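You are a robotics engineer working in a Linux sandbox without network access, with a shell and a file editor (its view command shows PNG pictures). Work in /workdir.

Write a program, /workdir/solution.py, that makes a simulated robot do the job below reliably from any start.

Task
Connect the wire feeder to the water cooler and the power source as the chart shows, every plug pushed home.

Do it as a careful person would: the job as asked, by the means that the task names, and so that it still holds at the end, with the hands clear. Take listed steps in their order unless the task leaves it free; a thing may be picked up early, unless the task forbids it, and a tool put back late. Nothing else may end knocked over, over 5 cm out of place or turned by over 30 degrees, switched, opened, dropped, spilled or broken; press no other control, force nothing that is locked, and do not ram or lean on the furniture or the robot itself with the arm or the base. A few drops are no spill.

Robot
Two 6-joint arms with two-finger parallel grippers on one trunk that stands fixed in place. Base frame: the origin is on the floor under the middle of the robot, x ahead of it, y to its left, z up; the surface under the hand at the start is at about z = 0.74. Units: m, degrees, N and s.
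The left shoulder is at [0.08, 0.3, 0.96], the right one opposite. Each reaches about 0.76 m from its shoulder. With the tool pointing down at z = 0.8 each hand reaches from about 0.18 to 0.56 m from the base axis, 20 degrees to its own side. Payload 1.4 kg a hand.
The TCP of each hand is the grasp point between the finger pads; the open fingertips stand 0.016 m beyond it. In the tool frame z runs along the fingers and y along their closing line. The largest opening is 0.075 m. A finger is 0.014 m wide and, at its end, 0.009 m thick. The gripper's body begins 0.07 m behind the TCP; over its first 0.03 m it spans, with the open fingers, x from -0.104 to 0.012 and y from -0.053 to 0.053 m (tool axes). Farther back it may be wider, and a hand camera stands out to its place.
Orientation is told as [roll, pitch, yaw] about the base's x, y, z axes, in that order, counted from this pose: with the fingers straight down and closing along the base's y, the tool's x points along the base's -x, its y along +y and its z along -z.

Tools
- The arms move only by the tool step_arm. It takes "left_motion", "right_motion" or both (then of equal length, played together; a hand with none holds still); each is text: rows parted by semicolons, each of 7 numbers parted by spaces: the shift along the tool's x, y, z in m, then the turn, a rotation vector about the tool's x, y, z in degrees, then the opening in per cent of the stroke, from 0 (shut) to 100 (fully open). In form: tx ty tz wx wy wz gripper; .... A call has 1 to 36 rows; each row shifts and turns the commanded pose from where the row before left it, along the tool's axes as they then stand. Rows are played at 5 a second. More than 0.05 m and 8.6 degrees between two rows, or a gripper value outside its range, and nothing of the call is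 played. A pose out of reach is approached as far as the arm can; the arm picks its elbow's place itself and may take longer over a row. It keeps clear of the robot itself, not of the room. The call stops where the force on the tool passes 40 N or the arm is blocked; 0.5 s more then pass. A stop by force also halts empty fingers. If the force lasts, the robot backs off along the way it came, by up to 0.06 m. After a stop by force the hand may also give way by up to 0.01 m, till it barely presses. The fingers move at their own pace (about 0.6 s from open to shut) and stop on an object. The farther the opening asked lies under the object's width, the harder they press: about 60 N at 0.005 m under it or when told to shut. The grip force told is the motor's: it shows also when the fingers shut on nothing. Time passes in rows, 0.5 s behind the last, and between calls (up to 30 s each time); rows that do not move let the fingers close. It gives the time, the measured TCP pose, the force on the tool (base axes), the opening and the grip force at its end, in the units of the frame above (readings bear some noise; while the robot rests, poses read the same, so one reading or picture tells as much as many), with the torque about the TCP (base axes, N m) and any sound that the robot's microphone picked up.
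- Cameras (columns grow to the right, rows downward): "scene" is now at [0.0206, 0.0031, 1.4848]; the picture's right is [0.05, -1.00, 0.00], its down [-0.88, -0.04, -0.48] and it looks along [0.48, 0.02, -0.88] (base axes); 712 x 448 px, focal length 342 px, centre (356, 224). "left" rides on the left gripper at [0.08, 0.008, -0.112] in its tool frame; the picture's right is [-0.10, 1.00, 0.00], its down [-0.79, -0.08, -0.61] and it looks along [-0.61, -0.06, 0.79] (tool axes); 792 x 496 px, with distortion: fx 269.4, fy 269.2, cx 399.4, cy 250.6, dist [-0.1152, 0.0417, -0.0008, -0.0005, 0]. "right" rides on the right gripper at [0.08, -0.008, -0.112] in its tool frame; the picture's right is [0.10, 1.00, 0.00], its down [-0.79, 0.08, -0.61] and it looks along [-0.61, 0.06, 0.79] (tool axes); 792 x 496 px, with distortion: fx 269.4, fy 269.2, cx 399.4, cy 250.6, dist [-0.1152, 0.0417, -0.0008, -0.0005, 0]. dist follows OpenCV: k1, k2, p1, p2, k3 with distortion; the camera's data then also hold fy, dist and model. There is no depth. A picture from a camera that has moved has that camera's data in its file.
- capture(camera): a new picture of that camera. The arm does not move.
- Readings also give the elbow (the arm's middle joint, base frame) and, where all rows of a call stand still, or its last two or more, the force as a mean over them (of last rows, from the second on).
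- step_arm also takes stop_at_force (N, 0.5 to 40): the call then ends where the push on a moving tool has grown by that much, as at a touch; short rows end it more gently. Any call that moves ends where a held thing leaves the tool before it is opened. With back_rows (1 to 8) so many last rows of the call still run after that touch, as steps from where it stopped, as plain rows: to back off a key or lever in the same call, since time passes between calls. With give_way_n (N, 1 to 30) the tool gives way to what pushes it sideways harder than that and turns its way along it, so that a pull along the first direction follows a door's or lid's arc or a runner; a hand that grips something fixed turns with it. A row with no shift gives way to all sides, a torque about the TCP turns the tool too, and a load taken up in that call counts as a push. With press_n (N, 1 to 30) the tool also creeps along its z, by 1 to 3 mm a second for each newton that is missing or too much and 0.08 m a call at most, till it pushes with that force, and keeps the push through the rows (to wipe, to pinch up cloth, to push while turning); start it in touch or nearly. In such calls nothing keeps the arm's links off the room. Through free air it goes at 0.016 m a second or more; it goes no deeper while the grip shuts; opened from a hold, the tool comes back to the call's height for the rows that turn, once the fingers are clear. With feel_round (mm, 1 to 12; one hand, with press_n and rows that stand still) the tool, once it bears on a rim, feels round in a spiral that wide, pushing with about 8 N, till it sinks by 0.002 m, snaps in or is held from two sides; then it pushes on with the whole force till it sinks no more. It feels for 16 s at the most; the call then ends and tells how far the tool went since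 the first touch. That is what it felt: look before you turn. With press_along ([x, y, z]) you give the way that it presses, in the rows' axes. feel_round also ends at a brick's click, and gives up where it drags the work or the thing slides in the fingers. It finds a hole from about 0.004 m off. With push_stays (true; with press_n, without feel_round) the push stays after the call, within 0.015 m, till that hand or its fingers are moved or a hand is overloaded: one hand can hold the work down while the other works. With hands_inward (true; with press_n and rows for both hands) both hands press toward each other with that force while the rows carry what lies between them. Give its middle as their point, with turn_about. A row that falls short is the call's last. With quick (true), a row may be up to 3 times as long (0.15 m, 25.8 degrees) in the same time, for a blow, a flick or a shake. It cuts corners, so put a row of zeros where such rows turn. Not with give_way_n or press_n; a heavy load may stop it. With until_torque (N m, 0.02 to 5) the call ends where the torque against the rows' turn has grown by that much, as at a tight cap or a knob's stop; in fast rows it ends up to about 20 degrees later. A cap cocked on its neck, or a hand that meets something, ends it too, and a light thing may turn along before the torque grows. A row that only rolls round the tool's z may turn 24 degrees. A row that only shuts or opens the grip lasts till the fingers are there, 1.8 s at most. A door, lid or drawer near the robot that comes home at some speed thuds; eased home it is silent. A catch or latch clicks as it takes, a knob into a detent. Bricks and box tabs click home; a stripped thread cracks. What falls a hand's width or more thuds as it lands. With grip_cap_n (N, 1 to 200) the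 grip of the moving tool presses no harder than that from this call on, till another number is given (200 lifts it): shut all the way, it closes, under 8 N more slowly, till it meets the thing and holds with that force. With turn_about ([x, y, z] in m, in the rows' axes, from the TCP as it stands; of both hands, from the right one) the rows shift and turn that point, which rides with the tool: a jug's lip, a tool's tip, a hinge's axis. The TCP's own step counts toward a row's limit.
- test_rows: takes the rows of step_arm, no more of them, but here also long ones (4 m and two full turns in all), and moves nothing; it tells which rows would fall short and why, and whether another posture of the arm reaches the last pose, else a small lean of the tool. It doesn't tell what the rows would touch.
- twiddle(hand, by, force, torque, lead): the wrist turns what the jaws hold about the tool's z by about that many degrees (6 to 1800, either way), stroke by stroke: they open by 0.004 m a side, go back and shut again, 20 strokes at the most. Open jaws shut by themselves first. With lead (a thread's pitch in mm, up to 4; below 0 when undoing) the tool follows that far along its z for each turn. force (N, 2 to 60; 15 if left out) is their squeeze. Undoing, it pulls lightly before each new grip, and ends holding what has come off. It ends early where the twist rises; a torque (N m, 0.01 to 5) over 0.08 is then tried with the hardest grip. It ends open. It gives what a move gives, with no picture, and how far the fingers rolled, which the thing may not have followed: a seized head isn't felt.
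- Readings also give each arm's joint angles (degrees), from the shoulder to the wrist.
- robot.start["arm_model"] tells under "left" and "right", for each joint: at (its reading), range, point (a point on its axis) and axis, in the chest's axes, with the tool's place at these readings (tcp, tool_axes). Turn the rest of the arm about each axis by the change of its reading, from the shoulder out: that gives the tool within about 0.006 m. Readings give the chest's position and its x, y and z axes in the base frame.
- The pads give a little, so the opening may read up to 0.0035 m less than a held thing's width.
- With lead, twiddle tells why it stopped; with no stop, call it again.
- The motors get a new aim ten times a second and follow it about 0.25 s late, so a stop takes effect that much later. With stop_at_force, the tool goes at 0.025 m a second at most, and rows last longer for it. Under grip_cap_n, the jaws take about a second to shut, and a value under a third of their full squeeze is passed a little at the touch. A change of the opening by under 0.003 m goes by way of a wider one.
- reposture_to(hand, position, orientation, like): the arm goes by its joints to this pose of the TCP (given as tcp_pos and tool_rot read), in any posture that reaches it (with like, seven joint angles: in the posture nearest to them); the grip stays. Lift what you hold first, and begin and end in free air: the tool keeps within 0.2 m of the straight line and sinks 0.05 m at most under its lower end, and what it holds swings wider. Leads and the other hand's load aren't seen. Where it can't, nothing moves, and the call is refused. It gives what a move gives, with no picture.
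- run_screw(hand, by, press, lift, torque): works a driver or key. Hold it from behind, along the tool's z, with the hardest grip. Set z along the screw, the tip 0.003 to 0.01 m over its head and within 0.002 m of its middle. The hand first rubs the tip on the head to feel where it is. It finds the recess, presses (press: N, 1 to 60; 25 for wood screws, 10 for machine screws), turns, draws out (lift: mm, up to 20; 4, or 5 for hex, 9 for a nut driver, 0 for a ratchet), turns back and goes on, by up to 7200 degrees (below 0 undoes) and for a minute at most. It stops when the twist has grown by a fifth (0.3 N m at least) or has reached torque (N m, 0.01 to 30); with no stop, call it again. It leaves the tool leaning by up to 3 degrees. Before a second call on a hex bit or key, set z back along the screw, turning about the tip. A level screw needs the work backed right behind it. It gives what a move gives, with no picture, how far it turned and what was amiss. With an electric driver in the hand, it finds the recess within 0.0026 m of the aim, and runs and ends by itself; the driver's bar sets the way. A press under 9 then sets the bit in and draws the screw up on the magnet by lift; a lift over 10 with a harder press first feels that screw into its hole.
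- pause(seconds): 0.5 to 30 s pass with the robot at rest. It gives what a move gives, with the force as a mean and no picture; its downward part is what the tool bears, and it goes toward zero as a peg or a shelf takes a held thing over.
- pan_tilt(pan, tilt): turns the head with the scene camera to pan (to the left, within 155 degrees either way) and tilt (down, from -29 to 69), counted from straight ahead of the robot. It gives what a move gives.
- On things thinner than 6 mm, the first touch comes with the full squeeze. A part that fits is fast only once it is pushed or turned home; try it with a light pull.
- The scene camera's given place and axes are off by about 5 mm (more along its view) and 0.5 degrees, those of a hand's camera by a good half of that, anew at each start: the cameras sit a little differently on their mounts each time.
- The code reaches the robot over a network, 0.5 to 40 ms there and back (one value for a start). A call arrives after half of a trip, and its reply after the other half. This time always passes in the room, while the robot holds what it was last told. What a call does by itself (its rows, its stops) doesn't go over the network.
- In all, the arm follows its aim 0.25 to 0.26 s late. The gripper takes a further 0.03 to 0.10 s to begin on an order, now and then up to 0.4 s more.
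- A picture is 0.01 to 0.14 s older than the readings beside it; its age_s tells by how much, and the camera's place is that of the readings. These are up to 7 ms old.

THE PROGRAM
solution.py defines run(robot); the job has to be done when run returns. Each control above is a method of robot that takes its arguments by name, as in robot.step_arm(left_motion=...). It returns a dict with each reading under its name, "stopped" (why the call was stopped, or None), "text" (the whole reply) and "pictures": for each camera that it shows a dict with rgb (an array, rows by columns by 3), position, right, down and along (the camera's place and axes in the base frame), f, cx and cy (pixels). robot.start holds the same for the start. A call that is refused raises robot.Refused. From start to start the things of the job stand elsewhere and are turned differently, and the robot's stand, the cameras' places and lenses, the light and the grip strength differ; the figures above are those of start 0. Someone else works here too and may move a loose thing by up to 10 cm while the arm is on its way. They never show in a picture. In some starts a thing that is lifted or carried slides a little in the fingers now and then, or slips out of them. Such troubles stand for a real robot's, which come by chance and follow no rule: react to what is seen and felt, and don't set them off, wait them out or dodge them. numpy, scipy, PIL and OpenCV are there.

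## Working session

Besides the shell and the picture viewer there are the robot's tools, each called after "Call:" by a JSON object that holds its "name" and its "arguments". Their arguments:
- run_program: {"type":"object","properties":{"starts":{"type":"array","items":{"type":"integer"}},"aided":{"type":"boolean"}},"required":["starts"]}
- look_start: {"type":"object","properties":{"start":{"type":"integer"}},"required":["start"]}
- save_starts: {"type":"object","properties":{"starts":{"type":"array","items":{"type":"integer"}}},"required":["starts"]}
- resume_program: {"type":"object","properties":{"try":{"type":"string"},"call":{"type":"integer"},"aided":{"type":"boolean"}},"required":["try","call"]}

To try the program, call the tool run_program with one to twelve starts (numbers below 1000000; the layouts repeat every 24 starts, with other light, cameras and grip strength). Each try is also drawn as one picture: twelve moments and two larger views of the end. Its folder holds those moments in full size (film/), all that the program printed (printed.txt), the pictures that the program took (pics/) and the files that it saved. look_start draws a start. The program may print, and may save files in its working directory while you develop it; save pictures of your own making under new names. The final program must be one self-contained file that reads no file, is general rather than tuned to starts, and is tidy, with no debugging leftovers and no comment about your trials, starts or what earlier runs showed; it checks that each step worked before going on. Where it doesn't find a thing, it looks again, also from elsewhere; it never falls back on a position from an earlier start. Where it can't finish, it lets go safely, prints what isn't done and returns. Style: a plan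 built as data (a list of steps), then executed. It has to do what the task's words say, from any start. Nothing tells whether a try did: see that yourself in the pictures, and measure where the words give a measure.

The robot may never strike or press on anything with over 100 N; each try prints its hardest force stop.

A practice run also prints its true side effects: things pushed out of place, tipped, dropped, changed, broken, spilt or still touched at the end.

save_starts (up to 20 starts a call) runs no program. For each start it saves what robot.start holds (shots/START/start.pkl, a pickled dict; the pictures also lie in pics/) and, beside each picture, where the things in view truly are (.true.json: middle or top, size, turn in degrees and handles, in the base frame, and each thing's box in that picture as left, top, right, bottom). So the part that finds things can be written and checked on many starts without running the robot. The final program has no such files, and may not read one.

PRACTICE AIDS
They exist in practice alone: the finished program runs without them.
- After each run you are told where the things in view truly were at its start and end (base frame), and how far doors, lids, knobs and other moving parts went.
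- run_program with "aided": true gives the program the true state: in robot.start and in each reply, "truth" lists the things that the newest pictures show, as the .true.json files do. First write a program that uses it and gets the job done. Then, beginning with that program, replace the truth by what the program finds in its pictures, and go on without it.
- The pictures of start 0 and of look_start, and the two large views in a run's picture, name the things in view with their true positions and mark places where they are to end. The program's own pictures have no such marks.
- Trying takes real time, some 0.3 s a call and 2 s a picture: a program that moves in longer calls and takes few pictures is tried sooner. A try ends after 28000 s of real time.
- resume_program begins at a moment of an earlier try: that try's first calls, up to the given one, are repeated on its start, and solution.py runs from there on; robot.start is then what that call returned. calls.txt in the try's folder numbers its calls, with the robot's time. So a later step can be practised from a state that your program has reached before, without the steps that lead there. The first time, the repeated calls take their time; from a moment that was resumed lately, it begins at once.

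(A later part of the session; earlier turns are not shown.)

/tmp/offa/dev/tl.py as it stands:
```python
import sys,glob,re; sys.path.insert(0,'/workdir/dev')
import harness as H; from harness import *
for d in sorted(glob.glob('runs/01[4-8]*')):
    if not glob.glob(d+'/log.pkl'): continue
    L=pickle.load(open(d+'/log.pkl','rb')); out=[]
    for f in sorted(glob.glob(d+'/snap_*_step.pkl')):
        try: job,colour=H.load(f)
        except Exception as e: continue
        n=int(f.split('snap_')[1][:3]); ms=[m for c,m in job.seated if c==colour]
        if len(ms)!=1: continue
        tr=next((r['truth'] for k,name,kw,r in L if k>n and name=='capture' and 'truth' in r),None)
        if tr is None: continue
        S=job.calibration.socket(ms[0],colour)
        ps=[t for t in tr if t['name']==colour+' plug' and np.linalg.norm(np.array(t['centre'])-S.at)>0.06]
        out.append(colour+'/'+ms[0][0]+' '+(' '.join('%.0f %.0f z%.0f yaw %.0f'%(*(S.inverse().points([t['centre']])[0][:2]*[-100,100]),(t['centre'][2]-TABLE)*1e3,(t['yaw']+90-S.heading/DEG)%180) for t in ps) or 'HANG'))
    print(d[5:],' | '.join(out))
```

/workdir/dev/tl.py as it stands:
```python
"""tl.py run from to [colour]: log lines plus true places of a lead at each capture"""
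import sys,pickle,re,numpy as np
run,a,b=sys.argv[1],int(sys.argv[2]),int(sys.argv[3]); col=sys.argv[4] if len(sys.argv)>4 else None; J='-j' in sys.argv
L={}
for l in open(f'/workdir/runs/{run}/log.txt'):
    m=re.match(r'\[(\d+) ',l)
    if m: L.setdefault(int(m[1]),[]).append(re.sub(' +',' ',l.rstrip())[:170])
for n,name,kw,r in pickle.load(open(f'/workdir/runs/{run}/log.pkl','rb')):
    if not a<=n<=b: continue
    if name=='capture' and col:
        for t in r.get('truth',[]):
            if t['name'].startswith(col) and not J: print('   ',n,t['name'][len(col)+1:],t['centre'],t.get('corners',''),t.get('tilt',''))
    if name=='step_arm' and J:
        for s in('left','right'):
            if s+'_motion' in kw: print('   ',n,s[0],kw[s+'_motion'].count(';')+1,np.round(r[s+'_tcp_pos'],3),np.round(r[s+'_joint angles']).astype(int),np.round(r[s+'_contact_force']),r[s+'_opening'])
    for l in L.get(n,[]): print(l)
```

Call:
{"name": "run_program", "arguments": {"starts": [70,94,72,96,66,67,68,90], "aided": true}}

```text
start 70: the program ran to its end; ended at 90 s after 29 calls; force stops 2, the hardest at 53 N; side effects: hook black lead b is still touched; hook black lead a does not stay where it was left; picture: runs/040_start70/film.png
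truly, at the start (base frame, m): blue hose middle [0.388, 0.17, 0.747]; blue plug middle [0.354, 0.416, 0.749], turned -170.0 degrees; blue plug middle [0.407, -0.077, 0.749], turned 0.0 degrees; red hose middle [0.309, 0.022, 0.747]; red plug middle [0.3, 0.27, 0.749], turned -175.0 degrees; red plug middle [0.309, -0.226, 0.749], turned -11.0 degrees; green hose middle [0.322, -0.115, 0.748]; green plug middle [0.365, 0.124, 0.75], turned -48.0 degrees; green plug middle [0.345, -0.36, 0.749], turned -169.0 degrees; grey lead middle [0.232, -0.089, 0.748]; grey plug middle [0.345, 0.134, 0.752], turned -32.0 degrees; grey plug middle [0.164, -0.328, 0.752], turned 174.0 degrees; black lead middle [0.301, 0.11, 0.757]; black plug middle [0.142, 0.317, 0.753], turned 36.0 degrees; black plug middle [0.448, -0.105, 0.755], turned -145.0 degrees; water cooler middle [0.554, 0.294, 0.861], turned -91.0 degrees
truly, at the end (base frame, m): blue hose middle [0.387, 0.167, 0.746]; blue plug middle [0.35, 0.412, 0.749], turned -169.0 degrees; blue plug middle [0.399, -0.08, 0.749], turned -2.0 degrees; red hose middle [0.309, 0.022, 0.747]; red plug middle [0.3, 0.27, 0.749], turned -175.0 degrees; red plug middle [0.309, -0.226, 0.749], turned -11.0 degrees; green hose middle [0.322, -0.115, 0.748]; green plug middle [0.364, 0.124, 0.75], turned -55.0 degrees; green plug middle [0.345, -0.36, 0.749], turned -169.0 degrees; grey lead middle [0.236, -0.088, 0.75]; grey plug middle [0.324, 0.147, 0.753], turned 167.0 degrees; black lead middle [0.104, -0.26, 0.536]; black plug middle [0.161, -0.259, 0.776], turned -44.0 degrees; water cooler middle [0.554, 0.294, 0.861], turned -91.0 degrees; power source middle [0.592, -0.252, 0.871], turned -94.0 degrees
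black 0
seated 0 missing  setbacks 4 real 180 cpu 28

start 94: the program ran to its end; ended at 92 s after 22 calls; force stops 1, the hardest at 40 N; side effects: hook black lead is still touched; picture: runs/040_start94/film.png
truly, at the start (base frame, m): blue hose middle [0.388, 0.17, 0.747]; blue plug middle [0.354, 0.416, 0.749], turned -170.0 degrees; blue plug middle [0.407, -0.077, 0.749], turned 0.0 degrees; red hose middle [0.309, 0.022, 0.747]; red plug middle [0.3, 0.27, 0.749], turned -175.0 degrees; red plug middle [0.309, -0.226, 0.749], turned -11.0 degrees; green hose middle [0.322, -0.115, 0.748]; green plug middle [0.365, 0.124, 0.75], turned -48.0 degrees; green plug middle [0.345, -0.36, 0.749], turned -169.0 degrees; grey lead middle [0.232, -0.089, 0.748]; grey plug middle [0.345, 0.134, 0.752], turned -32.0 degrees; grey plug middle [0.164, -0.328, 0.752], turned 174.0 degrees; black lead middle [0.301, 0.11, 0.757]; black plug middle [0.142, 0.317, 0.753], turned 36.0 degrees; black plug middle [0.448, -0.105, 0.755], turned -145.0 degrees; water cooler middle [0.554, 0.294, 0.861], turned -91.0 degrees
truly, at the end (base frame, m): blue hose middle [0.408, 0.168, 0.746]; blue plug middle [0.43, 0.415, 0.749], turned -7.0 degrees; blue plug middle [0.397, -0.08, 0.749], turned 179.0 degrees; red hose middle [0.309, 0.022, 0.747]; red plug middle [0.3, 0.27, 0.749], turned -175.0 degrees; red plug middle [0.309, -0.226, 0.749], turned -12.0 degrees; green hose middle [0.322, -0.115, 0.748]; green plug middle [0.365, 0.124, 0.75], turned -55.0 degrees; green plug middle [0.345, -0.36, 0.749], turned -169.0 degrees; grey lead middle [0.233, -0.089, 0.748]; grey plug middle [0.345, 0.134, 0.752], turned -33.0 degrees; grey plug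 middle [0.164, -0.328, 0.752], turned 174.0 degrees; black lead middle [0.19, -0.22, 0.768]; black plug middle [0.05, -0.145, 0.587], turned 31.0 degrees; black plug middle [0.283, -0.405, 0.82], turned -175.0 degrees; power source middle [0.592, -0.252, 0.871], turned -94.0 degrees
black 1
seated 0 missing  setbacks 5 real 200 cpu 41

start 72: the program ran to its end; ended at 124 s after 48 calls; force stops 0; side effects: hook black lead a is still touched; hook black lead b is still touched; picture: runs/040_start72/film.png
truly, at the start (base frame, m): blue hose middle [0.382, 0.149, 0.746]; blue plug middle [0.384, 0.397, 0.749], turned 178.0 degrees; blue plug middle [0.381, -0.099, 0.749], turned 176.0 degrees; red hose middle [0.323, 0.195, 0.746]; red plug middle [0.347, 0.441, 0.749], turned 172.0 degrees; red plug middle [0.299, -0.052, 0.749], turned 173.0 degrees; green hose middle [0.328, -0.118, 0.746]; green plug middle [0.336, 0.13, 0.749], turned 177.0 degrees; green plug middle [0.32, -0.367, 0.749], turned 174.0 degrees; grey lead middle [0.246, -0.133, 0.746]; grey plug middle [0.244, 0.118, 0.752], turned -179.0 degrees; grey plug middle [0.252, -0.384, 0.752], turned 1.0 degrees; black lead middle [0.176, 0.014, 0.748]; black plug middle [0.179, 0.275, 0.753], turned -1.0 degrees; black plug middle [0.174, -0.247, 0.753], turned 180.0 degrees; water cooler middle [0.56, 0.3, 0.861], turned -90.0 degrees
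truly, at the end (base frame, m): blue hose middle [0.382, 0.149, 0.746]; blue plug middle [0.384, 0.397, 0.749], turned 178.0 degrees; blue plug middle [0.381, -0.099, 0.749], turned 176.0 degrees; red hose middle [0.325, 0.195, 0.746]; red plug middle [0.346, 0.442, 0.749], turned -6.0 degrees; red plug middle [0.299, -0.052, 0.749], turned 174.0 degrees; green hose middle [0.328, -0.118, 0.746]; green plug middle [0.339, 0.13, 0.749], turned -178.0 degrees; green plug middle [0.32, -0.367, 0.749], turned 179.0 degrees; grey lead middle [0.264, -0.132, 0.746]; grey plug middle [0.306, 0.115, 0.752], turned -6.0 degrees; grey plug middle [0.249, -0.382, 0.752], turned -178.0 degrees; black lead middle [0.28, -0.184, 1.193]; black plug middle [0.24, -0.08, 1.425], turned -77.0 degrees; black plug middle [0.286, -0.236, 0.946], turned 110.0 degrees; power source middle [0.596, -0.268, 0.871], turned -106.0 degrees
black 2
seated 0 missing  setbacks 1 real 231 cpu 42

start 96: the program ran to its end; ended at 130 s after 50 calls; force stops 0; side effects: hook black lead a is still touched; hook black lead b is still touched; picture: runs/040_start96/film.png
truly, at the start (base frame, m): blue hose middle [0.382, 0.149, 0.746]; blue plug middle [0.384, 0.397, 0.749], turned 178.0 degrees; blue plug middle [0.381, -0.099, 0.749], turned 176.0 degrees; red hose middle [0.323, 0.195, 0.746]; red plug middle [0.347, 0.441, 0.749], turned 172.0 degrees; red plug middle [0.299, -0.052, 0.749], turned 173.0 degrees; green hose middle [0.328, -0.118, 0.746]; green plug middle [0.336, 0.13, 0.749], turned 177.0 degrees; green plug middle [0.32, -0.367, 0.749], turned 174.0 degrees; grey lead middle [0.246, -0.133, 0.746]; grey plug middle [0.244, 0.118, 0.752], turned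 -179.0 degrees; grey plug middle [0.252, -0.384, 0.752], turned 1.0 degrees; black lead middle [0.176, 0.014, 0.748]; black plug middle [0.179, 0.275, 0.753], turned -1.0 degrees; black plug middle [0.174, -0.247, 0.753], turned 180.0 degrees; water cooler middle [0.56, 0.3, 0.861], turned -90.0 degrees
truly, at the end (base frame, m): blue hose middle [0.382, 0.149, 0.746]; blue plug middle [0.384, 0.397, 0.749], turned 178.0 degrees; blue plug middle [0.381, -0.099, 0.749], turned 176.0 degrees; red hose middle [0.325, 0.195, 0.746]; red plug middle [0.347, 0.442, 0.749], turned 175.0 degrees; red plug middle [0.299, -0.052, 0.749], turned -6.0 degrees; green hose middle [0.328, -0.118, 0.746]; green plug middle [0.339, 0.13, 0.749], turned 177.0 degrees; green plug middle [0.32, -0.367, 0.749], turned 180.0 degrees; grey lead middle [0.262, -0.133, 0.746]; grey plug middle [0.304, 0.114, 0.752], turned -12.0 degrees; grey plug middle [0.249, -0.383, 0.752], turned -178.0 degrees; black lead middle [0.293, -0.173, 1.201]; black plug middle [0.293, -0.053, 1.433], turned -39.0 degrees; black plug middle [0.293, -0.235, 0.956], turned 139.0 degrees; power source middle [0.596, -0.268, 0.871], turned -106.0 degrees
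black 2
seated 0 missing  setbacks 1 real 240 cpu 45

start 66: the program ran to its end; ended at 89 s after 39 calls; force stops 0; side effects: hook blue lead a is still touched; hook blue lead b is still touched; picture: runs/040_start66/film.png
truly, at the start (base frame, m): blue hose middle [0.464, 0.143, 0.746]; blue plug middle [0.525, 0.383, 0.749], turned 162.0 degrees; blue plug middle [0.407, -0.098, 0.749], turned -14.0 degrees; red hose middle [0.356, -0.016, 0.746]; red plug middle [0.355, 0.232, 0.749], turned 176.0 degrees; red plug middle [0.357, -0.264, 0.749], turned 179.0 degrees; green hose middle [0.385, -0.148, 0.746]; green plug middle [0.371, 0.1, 0.749], turned 179.0 degrees; green plug middle [0.4, -0.396, 0.749], turned -178.0 degrees; grey lead middle [0.295, -0.125, 0.746]; grey plug middle [0.271, 0.125, 0.752], turned -174.0 degrees; grey plug middle [0.321, -0.374, 0.752], turned 6.0 degrees; black lead middle [0.242, -0.037, 0.748]; black plug middle [0.247, 0.224, 0.753], turned -1.0 degrees; black plug middle [0.237, -0.298, 0.753], turned 179.0 degrees; water cooler middle [0.61, 0.2, 0.861], turned -90.0 degrees
truly, at the end (base frame, m): blue hose middle [0.269, -0.155, 1.176]; blue plug middle [0.23, -0.025, 1.377], turned -64.0 degrees; blue plug middle [0.275, -0.202, 0.953], turned 118.0 degrees; red hose middle [0.351, -0.018, 0.746]; red plug middle [0.334, 0.23, 0.749], turned -175.0 degrees; red plug middle [0.358, -0.265, 0.749], turned -1.0 degrees; green hose middle [0.383, -0.15, 0.746]; green plug middle [0.361, 0.097, 0.749], turned 6.0 degrees; green plug middle [0.401, -0.398, 0.749], turned -177.0 degrees; grey lead middle [0.295, -0.125, 0.746]; grey plug middle [0.271, 0.125, 0.752], turned -174.0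 degrees; grey plug middle [0.321, -0.374, 0.752], turned 6.0 degrees; black lead middle [0.242, -0.037, 0.748]; black plug middle [0.247, 0.224, 0.753], turned -1.0 degrees; black plug middle [0.237, -0.298, 0.753], turned 179.0 degrees; wire feeder middle [0.625, -0.065, 0.861], turned -90.0 degrees
blue 2
seated 0 missing  setbacks 0 real 188 cpu 29

start 67: the program ran to its end; ended at 88 s after 37 calls; force stops 3, the hardest at 43 N; side effects: hook blue lead is still touched; picture: runs/040_start67/film.png
truly, at the start (base frame, m): blue hose middle [0.488, 0.329, 0.746]; blue plug middle [0.538, 0.572, 0.749], turned -12.0 degrees; blue plug middle [0.439, 0.086, 0.749], turned 168.0 degrees; red hose middle [0.342, 0.164, 0.746]; red plug middle [0.329, 0.412, 0.749], turned -180.0 degrees; red plug middle [0.356, -0.083, 0.749], turned -179.0 degrees; green hose middle [0.379, -0.049, 0.746]; green plug middle [0.357, 0.199, 0.749], turned -176.0 degrees; green plug middle [0.4, -0.296, 0.749], turned -179.0 degrees; grey lead middle [0.306, 0.008, 0.746]; grey plug middle [0.284, 0.258, 0.752], turned -174.0 degrees; grey plug middle [0.332, -0.241, 0.752], turned 6.0 degrees; black lead middle [0.246, 0.097, 0.748]; black plug middle [0.261, 0.358, 0.753], turned -4.0 degrees; black plug middle [0.23, -0.164, 0.753], turned 177.0 degrees; power source middle [0.656, -0.194, 0.871], turned -91.0 degrees
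truly, at the end (base frame, m): blue hose middle [0.445, 0.181, 0.756]; blue plug middle [0.474, 0.429, 0.75], turned 18.0 degrees; blue plug middle [0.404, -0.063, 0.771], turned -143.0 degrees; red hose middle [0.342, 0.164, 0.746]; red plug middle [0.329, 0.412, 0.749], turned -180.0 degrees; red plug middle [0.356, -0.083, 0.749], turned -179.0 degrees; green hose middle [0.379, -0.049, 0.746]; green plug middle [0.357, 0.199, 0.749], turned 179.0 degrees; green plug middle [0.4, -0.296, 0.749], turned -177.0 degrees; grey lead middle [0.306, 0.008, 0.746]; grey plug middle [0.284, 0.258, 0.752], turned -174.0 degrees; grey plug middle [0.332, -0.241, 0.752], turned 6.0 degrees; black lead middle [0.246, 0.097, 0.748]; black plug middle [0.261, 0.358, 0.753], turned -4.0 degrees; black plug middle [0.23, -0.164, 0.753], turned 177.0 degrees; wire feeder middle [0.653, 0.093, 0.861], turned -89.0 degrees
blue 1
seated 0 missing  setbacks 5 real 159 cpu 31

start 68: the program ran to its end; ended at 91 s after 40 calls; force stops 0; side effects: hook blue lead a is still touched; hook blue lead b is still touched; picture: runs/040_start68/film.png
truly, at the start (base frame, m): blue hose middle [0.481, 0.151, 0.746]; blue plug middle [0.501, 0.398, 0.749], turned 175.0 degrees; blue plug middle [0.462, -0.097, 0.749], turned -4.0 degrees; red hose middle [0.35, 0.004, 0.746]; red plug middle [0.346, 0.252, 0.749], turned 178.0 degrees; red plug middle [0.353, -0.244, 0.749], turned 179.0 degrees; green hose middle [0.394, -0.159, 0.746]; green plug middle [0.378, 0.089, 0.749], turned -178.0 degrees; green plug middle [0.411, -0.407, 0.749], turned 180.0 degrees; grey lead middle [0.296, -0.103, 0.746]; grey plug middle [0.279, 0.147, 0.752], turned -176.0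 degrees; grey plug middle [0.317, -0.353, 0.752], turned 4.0 degrees; black lead middle [0.234, -0.071, 0.748]; black plug middle [0.232, 0.19, 0.753], turned 0.0 degrees; black plug middle [0.235, -0.332, 0.753], turned -179.0 degrees; water cooler middle [0.607, 0.186, 0.861], turned -88.0 degrees
truly, at the end (base frame, m): blue hose middle [0.306, -0.144, 1.174]; blue plug middle [0.403, 0.004, 1.32], turned -58.0 degrees; blue plug middle [0.277, -0.205, 0.957], turned 93.0 degrees; red hose middle [0.349, 0.003, 0.746]; red plug middle [0.337, 0.251, 0.749], turned -177.0 degrees; red plug middle [0.354, -0.245, 0.749], turned 180.0 degrees; green hose middle [0.393, -0.158, 0.746]; green plug middle [0.378, 0.09, 0.749], turned 2.0 degrees; green plug middle [0.411, -0.406, 0.749], turned -174.0 degrees; grey lead middle [0.296, -0.103, 0.746]; grey plug middle [0.279, 0.147, 0.752], turned -176.0 degrees; grey plug middle [0.317, -0.353, 0.752], turned 4.0 degrees; black lead middle [0.234, -0.071, 0.748]; black plug middle [0.232, 0.19, 0.753], turned 0.0 degrees; black plug middle [0.235, -0.332, 0.753], turned -179.0 degrees; wire feeder middle [0.625, -0.065, 0.861], turned -90.0 degrees
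blue 2
seated 0 missing  setbacks 0 real 208 cpu 33

start 90: the program ran to its end; ended at 94 s after 42 calls; force stops 0; side effects: hook blue lead a is still touched; hook blue lead b is still touched; picture: runs/040_start90/film.png
truly, at the start (base frame, m): blue hose middle [0.464, 0.143, 0.746]; blue plug middle [0.525, 0.383, 0.749], turned 162.0 degrees; blue plug middle [0.407, -0.098, 0.749], turned -14.0 degrees; red hose middle [0.356, -0.016, 0.746]; red plug middle [0.355, 0.232, 0.749], turned 176.0 degrees; red plug middle [0.357, -0.264, 0.749], turned 179.0 degrees; green hose middle [0.385, -0.148, 0.746]; green plug middle [0.371, 0.1, 0.749], turned 179.0 degrees; green plug middle [0.4, -0.396, 0.749], turned -178.0 degrees; grey lead middle [0.295, -0.125, 0.746]; grey plug middle [0.271, 0.125, 0.752], turned -174.0 degrees; grey plug middle [0.321, -0.374, 0.752], turned 6.0 degrees; black lead middle [0.242, -0.037, 0.748]; black plug middle [0.247, 0.224, 0.753], turned -1.0 degrees; black plug middle [0.237, -0.298, 0.753], turned 179.0 degrees; water cooler middle [0.61, 0.2, 0.861], turned -90.0 degrees
truly, at the end (base frame, m): blue hose middle [0.271, -0.126, 1.161]; blue plug middle [0.226, 0.021, 1.35], turned -32.0 degrees; blue plug middle [0.285, -0.189, 0.939], turned 142.0 degrees; red hose middle [0.354, -0.016, 0.746]; red plug middle [0.341, 0.232, 0.749], turned -175.0 degrees; red plug middle [0.357, -0.264, 0.749], turned 1.0 degrees; green hose middle [0.384, -0.148, 0.746]; green plug middle [0.37, 0.1, 0.749], turned 3.0 degrees; green plug middle [0.4, -0.396, 0.749], turned -177.0 degrees; grey lead middle [0.295, -0.125, 0.746]; grey plug middle [0.271, 0.125, 0.752], turned -174.0 degrees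; grey plug middle [0.321, -0.374, 0.752], turned 6.0 degrees; black lead middle [0.242, -0.037, 0.748]; black plug middle [0.247, 0.224, 0.753], turned -1.0 degrees; black plug middle [0.237, -0.298, 0.753], turned 179.0 degrees; wire feeder middle [0.625, -0.065, 0.861], turned -90.0 degrees
blue 2
seated 0 missing  setbacks 0 real 198 cpu 33
```

```bash
cd /workdir/dev; for s in 70 94 67; do echo == $s; python3 tl.py 040_start$s 11 40 -j | cut -c1-125 | grep -v '|' | grep -v '^    1[0-7] '; done; python3 path2.py 040_start70 20 26 3;python3 path2.py 040_start94 18 22 3;python3 path2.py 040_start67 17 22 3; ls ../runs/040_start70/film ../runs/040_start67/film
```

```text
== 70
[12 35s] look right False drift [-0. 0. -0.] [0. 0. 0.] [-0.1 0.7 0.8 2.5 -0.7 -0.6]
[12 35s] aimed [ 0.1 -4.4] 1.9
[15 41s] shut 0.0096 F [-1. -0.9 5.9] tool err [3.8 2.2 4.8] [0.3 1.9 0.1]
[16 42s] hoist R
[16 42s] carry R 14/-41@-88 h6
[17 50s] carry R 14/-45@-85 h48 r60
    18 r 21 [ 0.23  -0.351  1.134] [ 13 -41   0 104  84 106 -85] [ 1.  1. -3.] 0.0096
[18 55s] !! Setback: a move was stopped in row 21 (right hand): the force on the tool passed its limit at 40 N (the readings 
[18 55s] hoist R
[18 55s] carry R 14/-41@-88 h6
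    19 r 17 [ 0.345 -0.366  0.837] [  6  13   0 132  31 110 -80] [-2.  0. -1.] 0.0096
[19 61s] !! Setback: the right arm fell short
[19 61s] hoist R
[19 61s] carry R 14/-41@-88 h6
    20 r 5 [ 0.301 -0.349  0.814] [ 11  12   0 140  30 109 -76] [ 1. -1. -0.] 0.0096
[20 65s] carry R 10/-40@-70 h48 r60
    21 r 21 [ 0.271 -0.339  1.157] [  7 -39   0 102  75  97 -96] [ -7.   6. -31.] 0.0096
[21 70s] !! Setback: the right arm fell short
[21 70s] hoist R
[21 70s] carry R 14/-41@-88 h6
    22 r 17 [ 0.446 -0.374  0.984] [  5   6   0 108  41 113 -80] [-1. -1.  7.] 0.0097
[22 76s] !! Setback: a move was stopped in row 16 (right hand): the force on the tool passed its limit at 53 N (the readings 
[22 76s] down R
[23 76s] carry R 20/-39@-88 h7
    24 r 19 [ 0.238 -0.315  0.818] [ 23   2   0 149  35 105 -65] [-1. -0.  0.] 0.0097
    25 r 3 [ 0.239 -0.314  0.793] [ 24   9   0 151  26 106 -63] [-0. -1.  1.] 0.0097
    26 r 8 [ 0.243 -0.309  0.76 ] [ 25  20   0 151  16 107 -61] [-1. -2.  2.] 0.0097
    27 r 2 [ 0.243 -0.309  0.759] [ 25  20   0 151  16 107 -61] [0. 0. 1.] 0.0248
    28 r 3 [ 0.241 -0.317  0.82 ] [ 23   2   0 149  34 107 -63] [ 0.  2. -2.] 0.025
    29 r 16 [ 0.376 -0.302  1.204] [  0 -14   0  78  62  90  -1] [1. 0. 3.] 0.025
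== 94
[12 34s] aimed [-0.1 -2.9] -1.4
[15 41s] shut 0.0099 F [0.2 1.4 4.8] tool err [4.5 1.1 5.7] [0.6 1.2 0.5]
[16 42s] hoist R
[16 42s] carry R 14/-41@-88 h6
[16 42s] !! Setback: there is no clear way
[16 42s] hoist R
[16 42s] carry R 14/-41@-88 h6
[16 42s] !! Setback: there is no clear way
[16 42s] hoist R
[16 42s] carry R 14/-41@-88 h6
[17 70s] carry R 7/-42@-55 h48 r90
    18 r 27 [ 0.309 -0.35   1.086] [ -22  -52    0  135   42   60 -102] [-0. -1. -2.] 0.0099
[18 76s] !! Setback: a move was stopped in row 26 (right hand): the force on the tool passed its limit at 40 N (the readings 
[18 76s] hoist R
[18 76s] carry R 14/-41@-88 h6
    19 r 19 [ 0.329 -0.354  0.832] [  9  10   0 136  31 109 -78] [-2. -2. -0.] 0.0098
[19 82s] carry R 10/-41@-70 h48 r75
    20 r 21 [ 0.27  -0.341  1.12 ] [  3 -50   0 119  62  93 -98] [-0.  2. -5.] 0.0098
[20 87s] !! Setback: a move was stopped in row 21 (right hand): the arm was blocked; the commanded pose is now the measured o
[20 87s] down R
[21 87s] carry R 20/-39@-88 h7
    22 r 15 [ 0.28  -0.319  0.838] [ 19   2   0 143  35 109 -66] [-1. -0.  2.] 0.0098
[22 92s] !! Setback: the right arm fell short
== 67
[12 31s] aimed [-0.1 1.3] 2.5
[15 36s] shut 0.0157 F [-2.6 -3. 3.2] tool err [-0.5 -1.7 0.3] [-0.6 0.1 -0.1]
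[16 38s] hoist R
[16 38s] carry R 20/-33@-91 h6
[17 44s] !! Setback: a move was stopped in row 17 (right hand): the force on the tool passed its limit at 42 N (the readings 
[17 44s] hoist R
[17 44s] carry R 20/-33@-91 h6
    18 r 11 [ 0.403 -0.069  0.881] [ 22  14   0 126   5  45 -72] [ 2. 10. -2.] 0.0157
[18 47s] !! Setback: a move was stopped in row 5 (right hand): the force on the tool passed its limit at 42 N (the readings a
[18 47s] hoist R
[18 47s] carry R 20/-33@-91 h6
    19 r 13 [ 0.397 -0.068  0.894] [ 21  12   0 127   6  41 -76] [ 2. 13. -5.] 0.0157
[19 51s] !! Setback: a move was stopped in row 5 (right hand): the force on the tool passed its limit at 43 N (the readings a
[19 51s] !! The blue lead is caught, and the right hand gives it up.
    20 r 2 [ 0.394 -0.084  0.881] [ 20  12   0 127  10  45 -76] [-0.  0. -2.] 0.0305
    21 r 15 [ 0.373 -0.299  1.206] [  1 -15   0  77  63  91   0] [-1.  0. -1.] 0.0305
[22 56s] hold R 11/-14@-100 s36 flip l0 r-15 m9 match 0.51 T(-1 -2.0 0.0) tilt 90
    23 r 13 [ 0.391 -0.065  0.823] [ 44  36   0  95  40 101 -38] [-2. -1.  2.] 0.0305
[24 63s] aimed [-0. 0.6] 0.8
    25 r 3 [ 0.398 -0.064  0.795] [ 43  41   0  94  37 101 -39] [-2. -1.  0.] 0.0305
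    26 r 8 [ 0.409 -0.057  0.761] [ 43  47   0  92  32 101 -40] [0. 2. 5.] 0.0305
    27 r 2 [ 0.408 -0.057  0.76 ] [ 43  47   0  92  32 101 -40] [-1.  1.  3.] 0.0159
[27 69s] shut 0.0159 F [-0.7 1. 2.6] tool err [-0. 0.4 0.8] [ 0.1 -0.1 0.1]
    28 r 2 [ 0.402 -0.06   0.783] [ 43  42   0  94  34 100 -39] [ 2.  2. -1.] 0.0002
[28 70s] !! The blue lead has slipped, and the right hand gives it up.
    29 r 2 [ 0.401 -0.06   0.784] [ 43  42   0  94  35 100 -40] [ 1.  1. -0.] 0.015
    30 r 15 [ 0.376 -0.301  1.206] [  0 -15   0  78  62  90   0] [-1.  0. -3.] 0.015
[31 74s] hold R 10/-10@-101 s80 flip l40 r0 m9 match 0.52 T(-1 -1.9 0.0) tilt 90
    32 r 13 [ 0.415 -0.025  0.822] [ 30  31   0 107  14  60 -41] [-2. -1.  1.] 0.0221
[33 81s] aimed [ 0.1 -1.7] 2.1
    34 r 3 [ 0.414 -0.021  0.793] [ 31  36   0 107  10  59 -44] [ 1. -1.  1.] 0.0221
    35 r 8 [ 0.413 -0.011  0.756] [ 32  42   0 107   4  59 -43] [-3. -2.  4.] 0.0221
    36 r 2 [ 0.414 -0.011  0.756] [ 32  42   0 107   4  59 -43] [-0. -2.  4.] 0.0075
[36 87s] shut 0.0075 F [-0.4 -1.5 3.8] tool err [-2.1 -0.2 0.5] [-0.3 -0.2 -0.4]
    37 r 2 [ 0.414 -0.013  0.781] [ 31  38   0 108   6  59 -42] [ 4.  4. -2.] 0.0075
20 right 10/-42 h9 | 14/-41 h7
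21 right 13/-41 h9 | 13/-41 h16 | 13/-41 h22 | 12/-41 h28 | 12/-41 h34 | 12/-41 h40 | 11/-41 h46
22 right 16/-40 h38 | 16/-40 h32 | 15/-41 h26 | 15/-41 h20 | 14/-41 h13 | 14/-41 h7
24 right -1/-42 h25 | 2/-42 h24 | 6/-41 h21 | 11/-40 h18 | 15/-40 h15 | 20/-39 h11 | 20/-39 h8
25 right 20/-39 h7
26 right 20/-38 h5 | 20/-38 h4 | 20/-38 h2
18 right 13/-41 h9 | 13/-41 h14 | 12/-41 h18 | 11/-42 h23 | 11/-42 h28 | 10/-42 h32 | 9/-42 h37 | 9/-42 h42 | 8/-42 h46
19 right 12/-41 h32 | 12/-41 h27 | 13/-41 h23 | 13/-41 h19 | 13/-41 h14 | 14/-41 h10 | 14/-41 h7
20 right 11/-41 h11 | 11/-41 h17 | 11/-41 h23 | 11/-41 h29 | 11/-42 h35 | 11/-42 h40 | 11/-42 h46
22 right 16/-40 h35 | 17/-40 h28 | 18/-40 h22 | 19/-39 h16 | 20/-39 h10
17 right 9/+0 h6 | 10/-3 h7 | 12/-9 h7 | 13/-15 h7 | 15/-20 h7 | 17/-26 h7 | 19/-31 h7
18 right 13/-17 h11 | 15/-22 h10 | 17/-28 h8 | 20/-33 h7
19 right 13/-17 h13 | 15/-21 h12 | 16/-26 h10 | 18/-30 h8 | 20/-33 h7
20 right 13/-15 h15
21 right 13/-18 h16 | 14/-23 h23 | 14/-28 h30 | 15/-32 h37 | 15/-37 h44
../runs/040_start67/film:
00_0s.png
01_10s.png
02_17s.png
03_24s.png
04_31s.png
05_44s.png
06_51s.png
07_63s.png
08_69s.png
09_74s.png
10_81s.png
11_88s.png

../runs/040_start70/film:
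00_0s.png
01_6s.png
02_16s.png
03_24s.png
04_24s.png
05_41s.png
06_50s.png
07_70s.png
08_76s.png
09_76s.png
10_87s.png
11_90s.png
```

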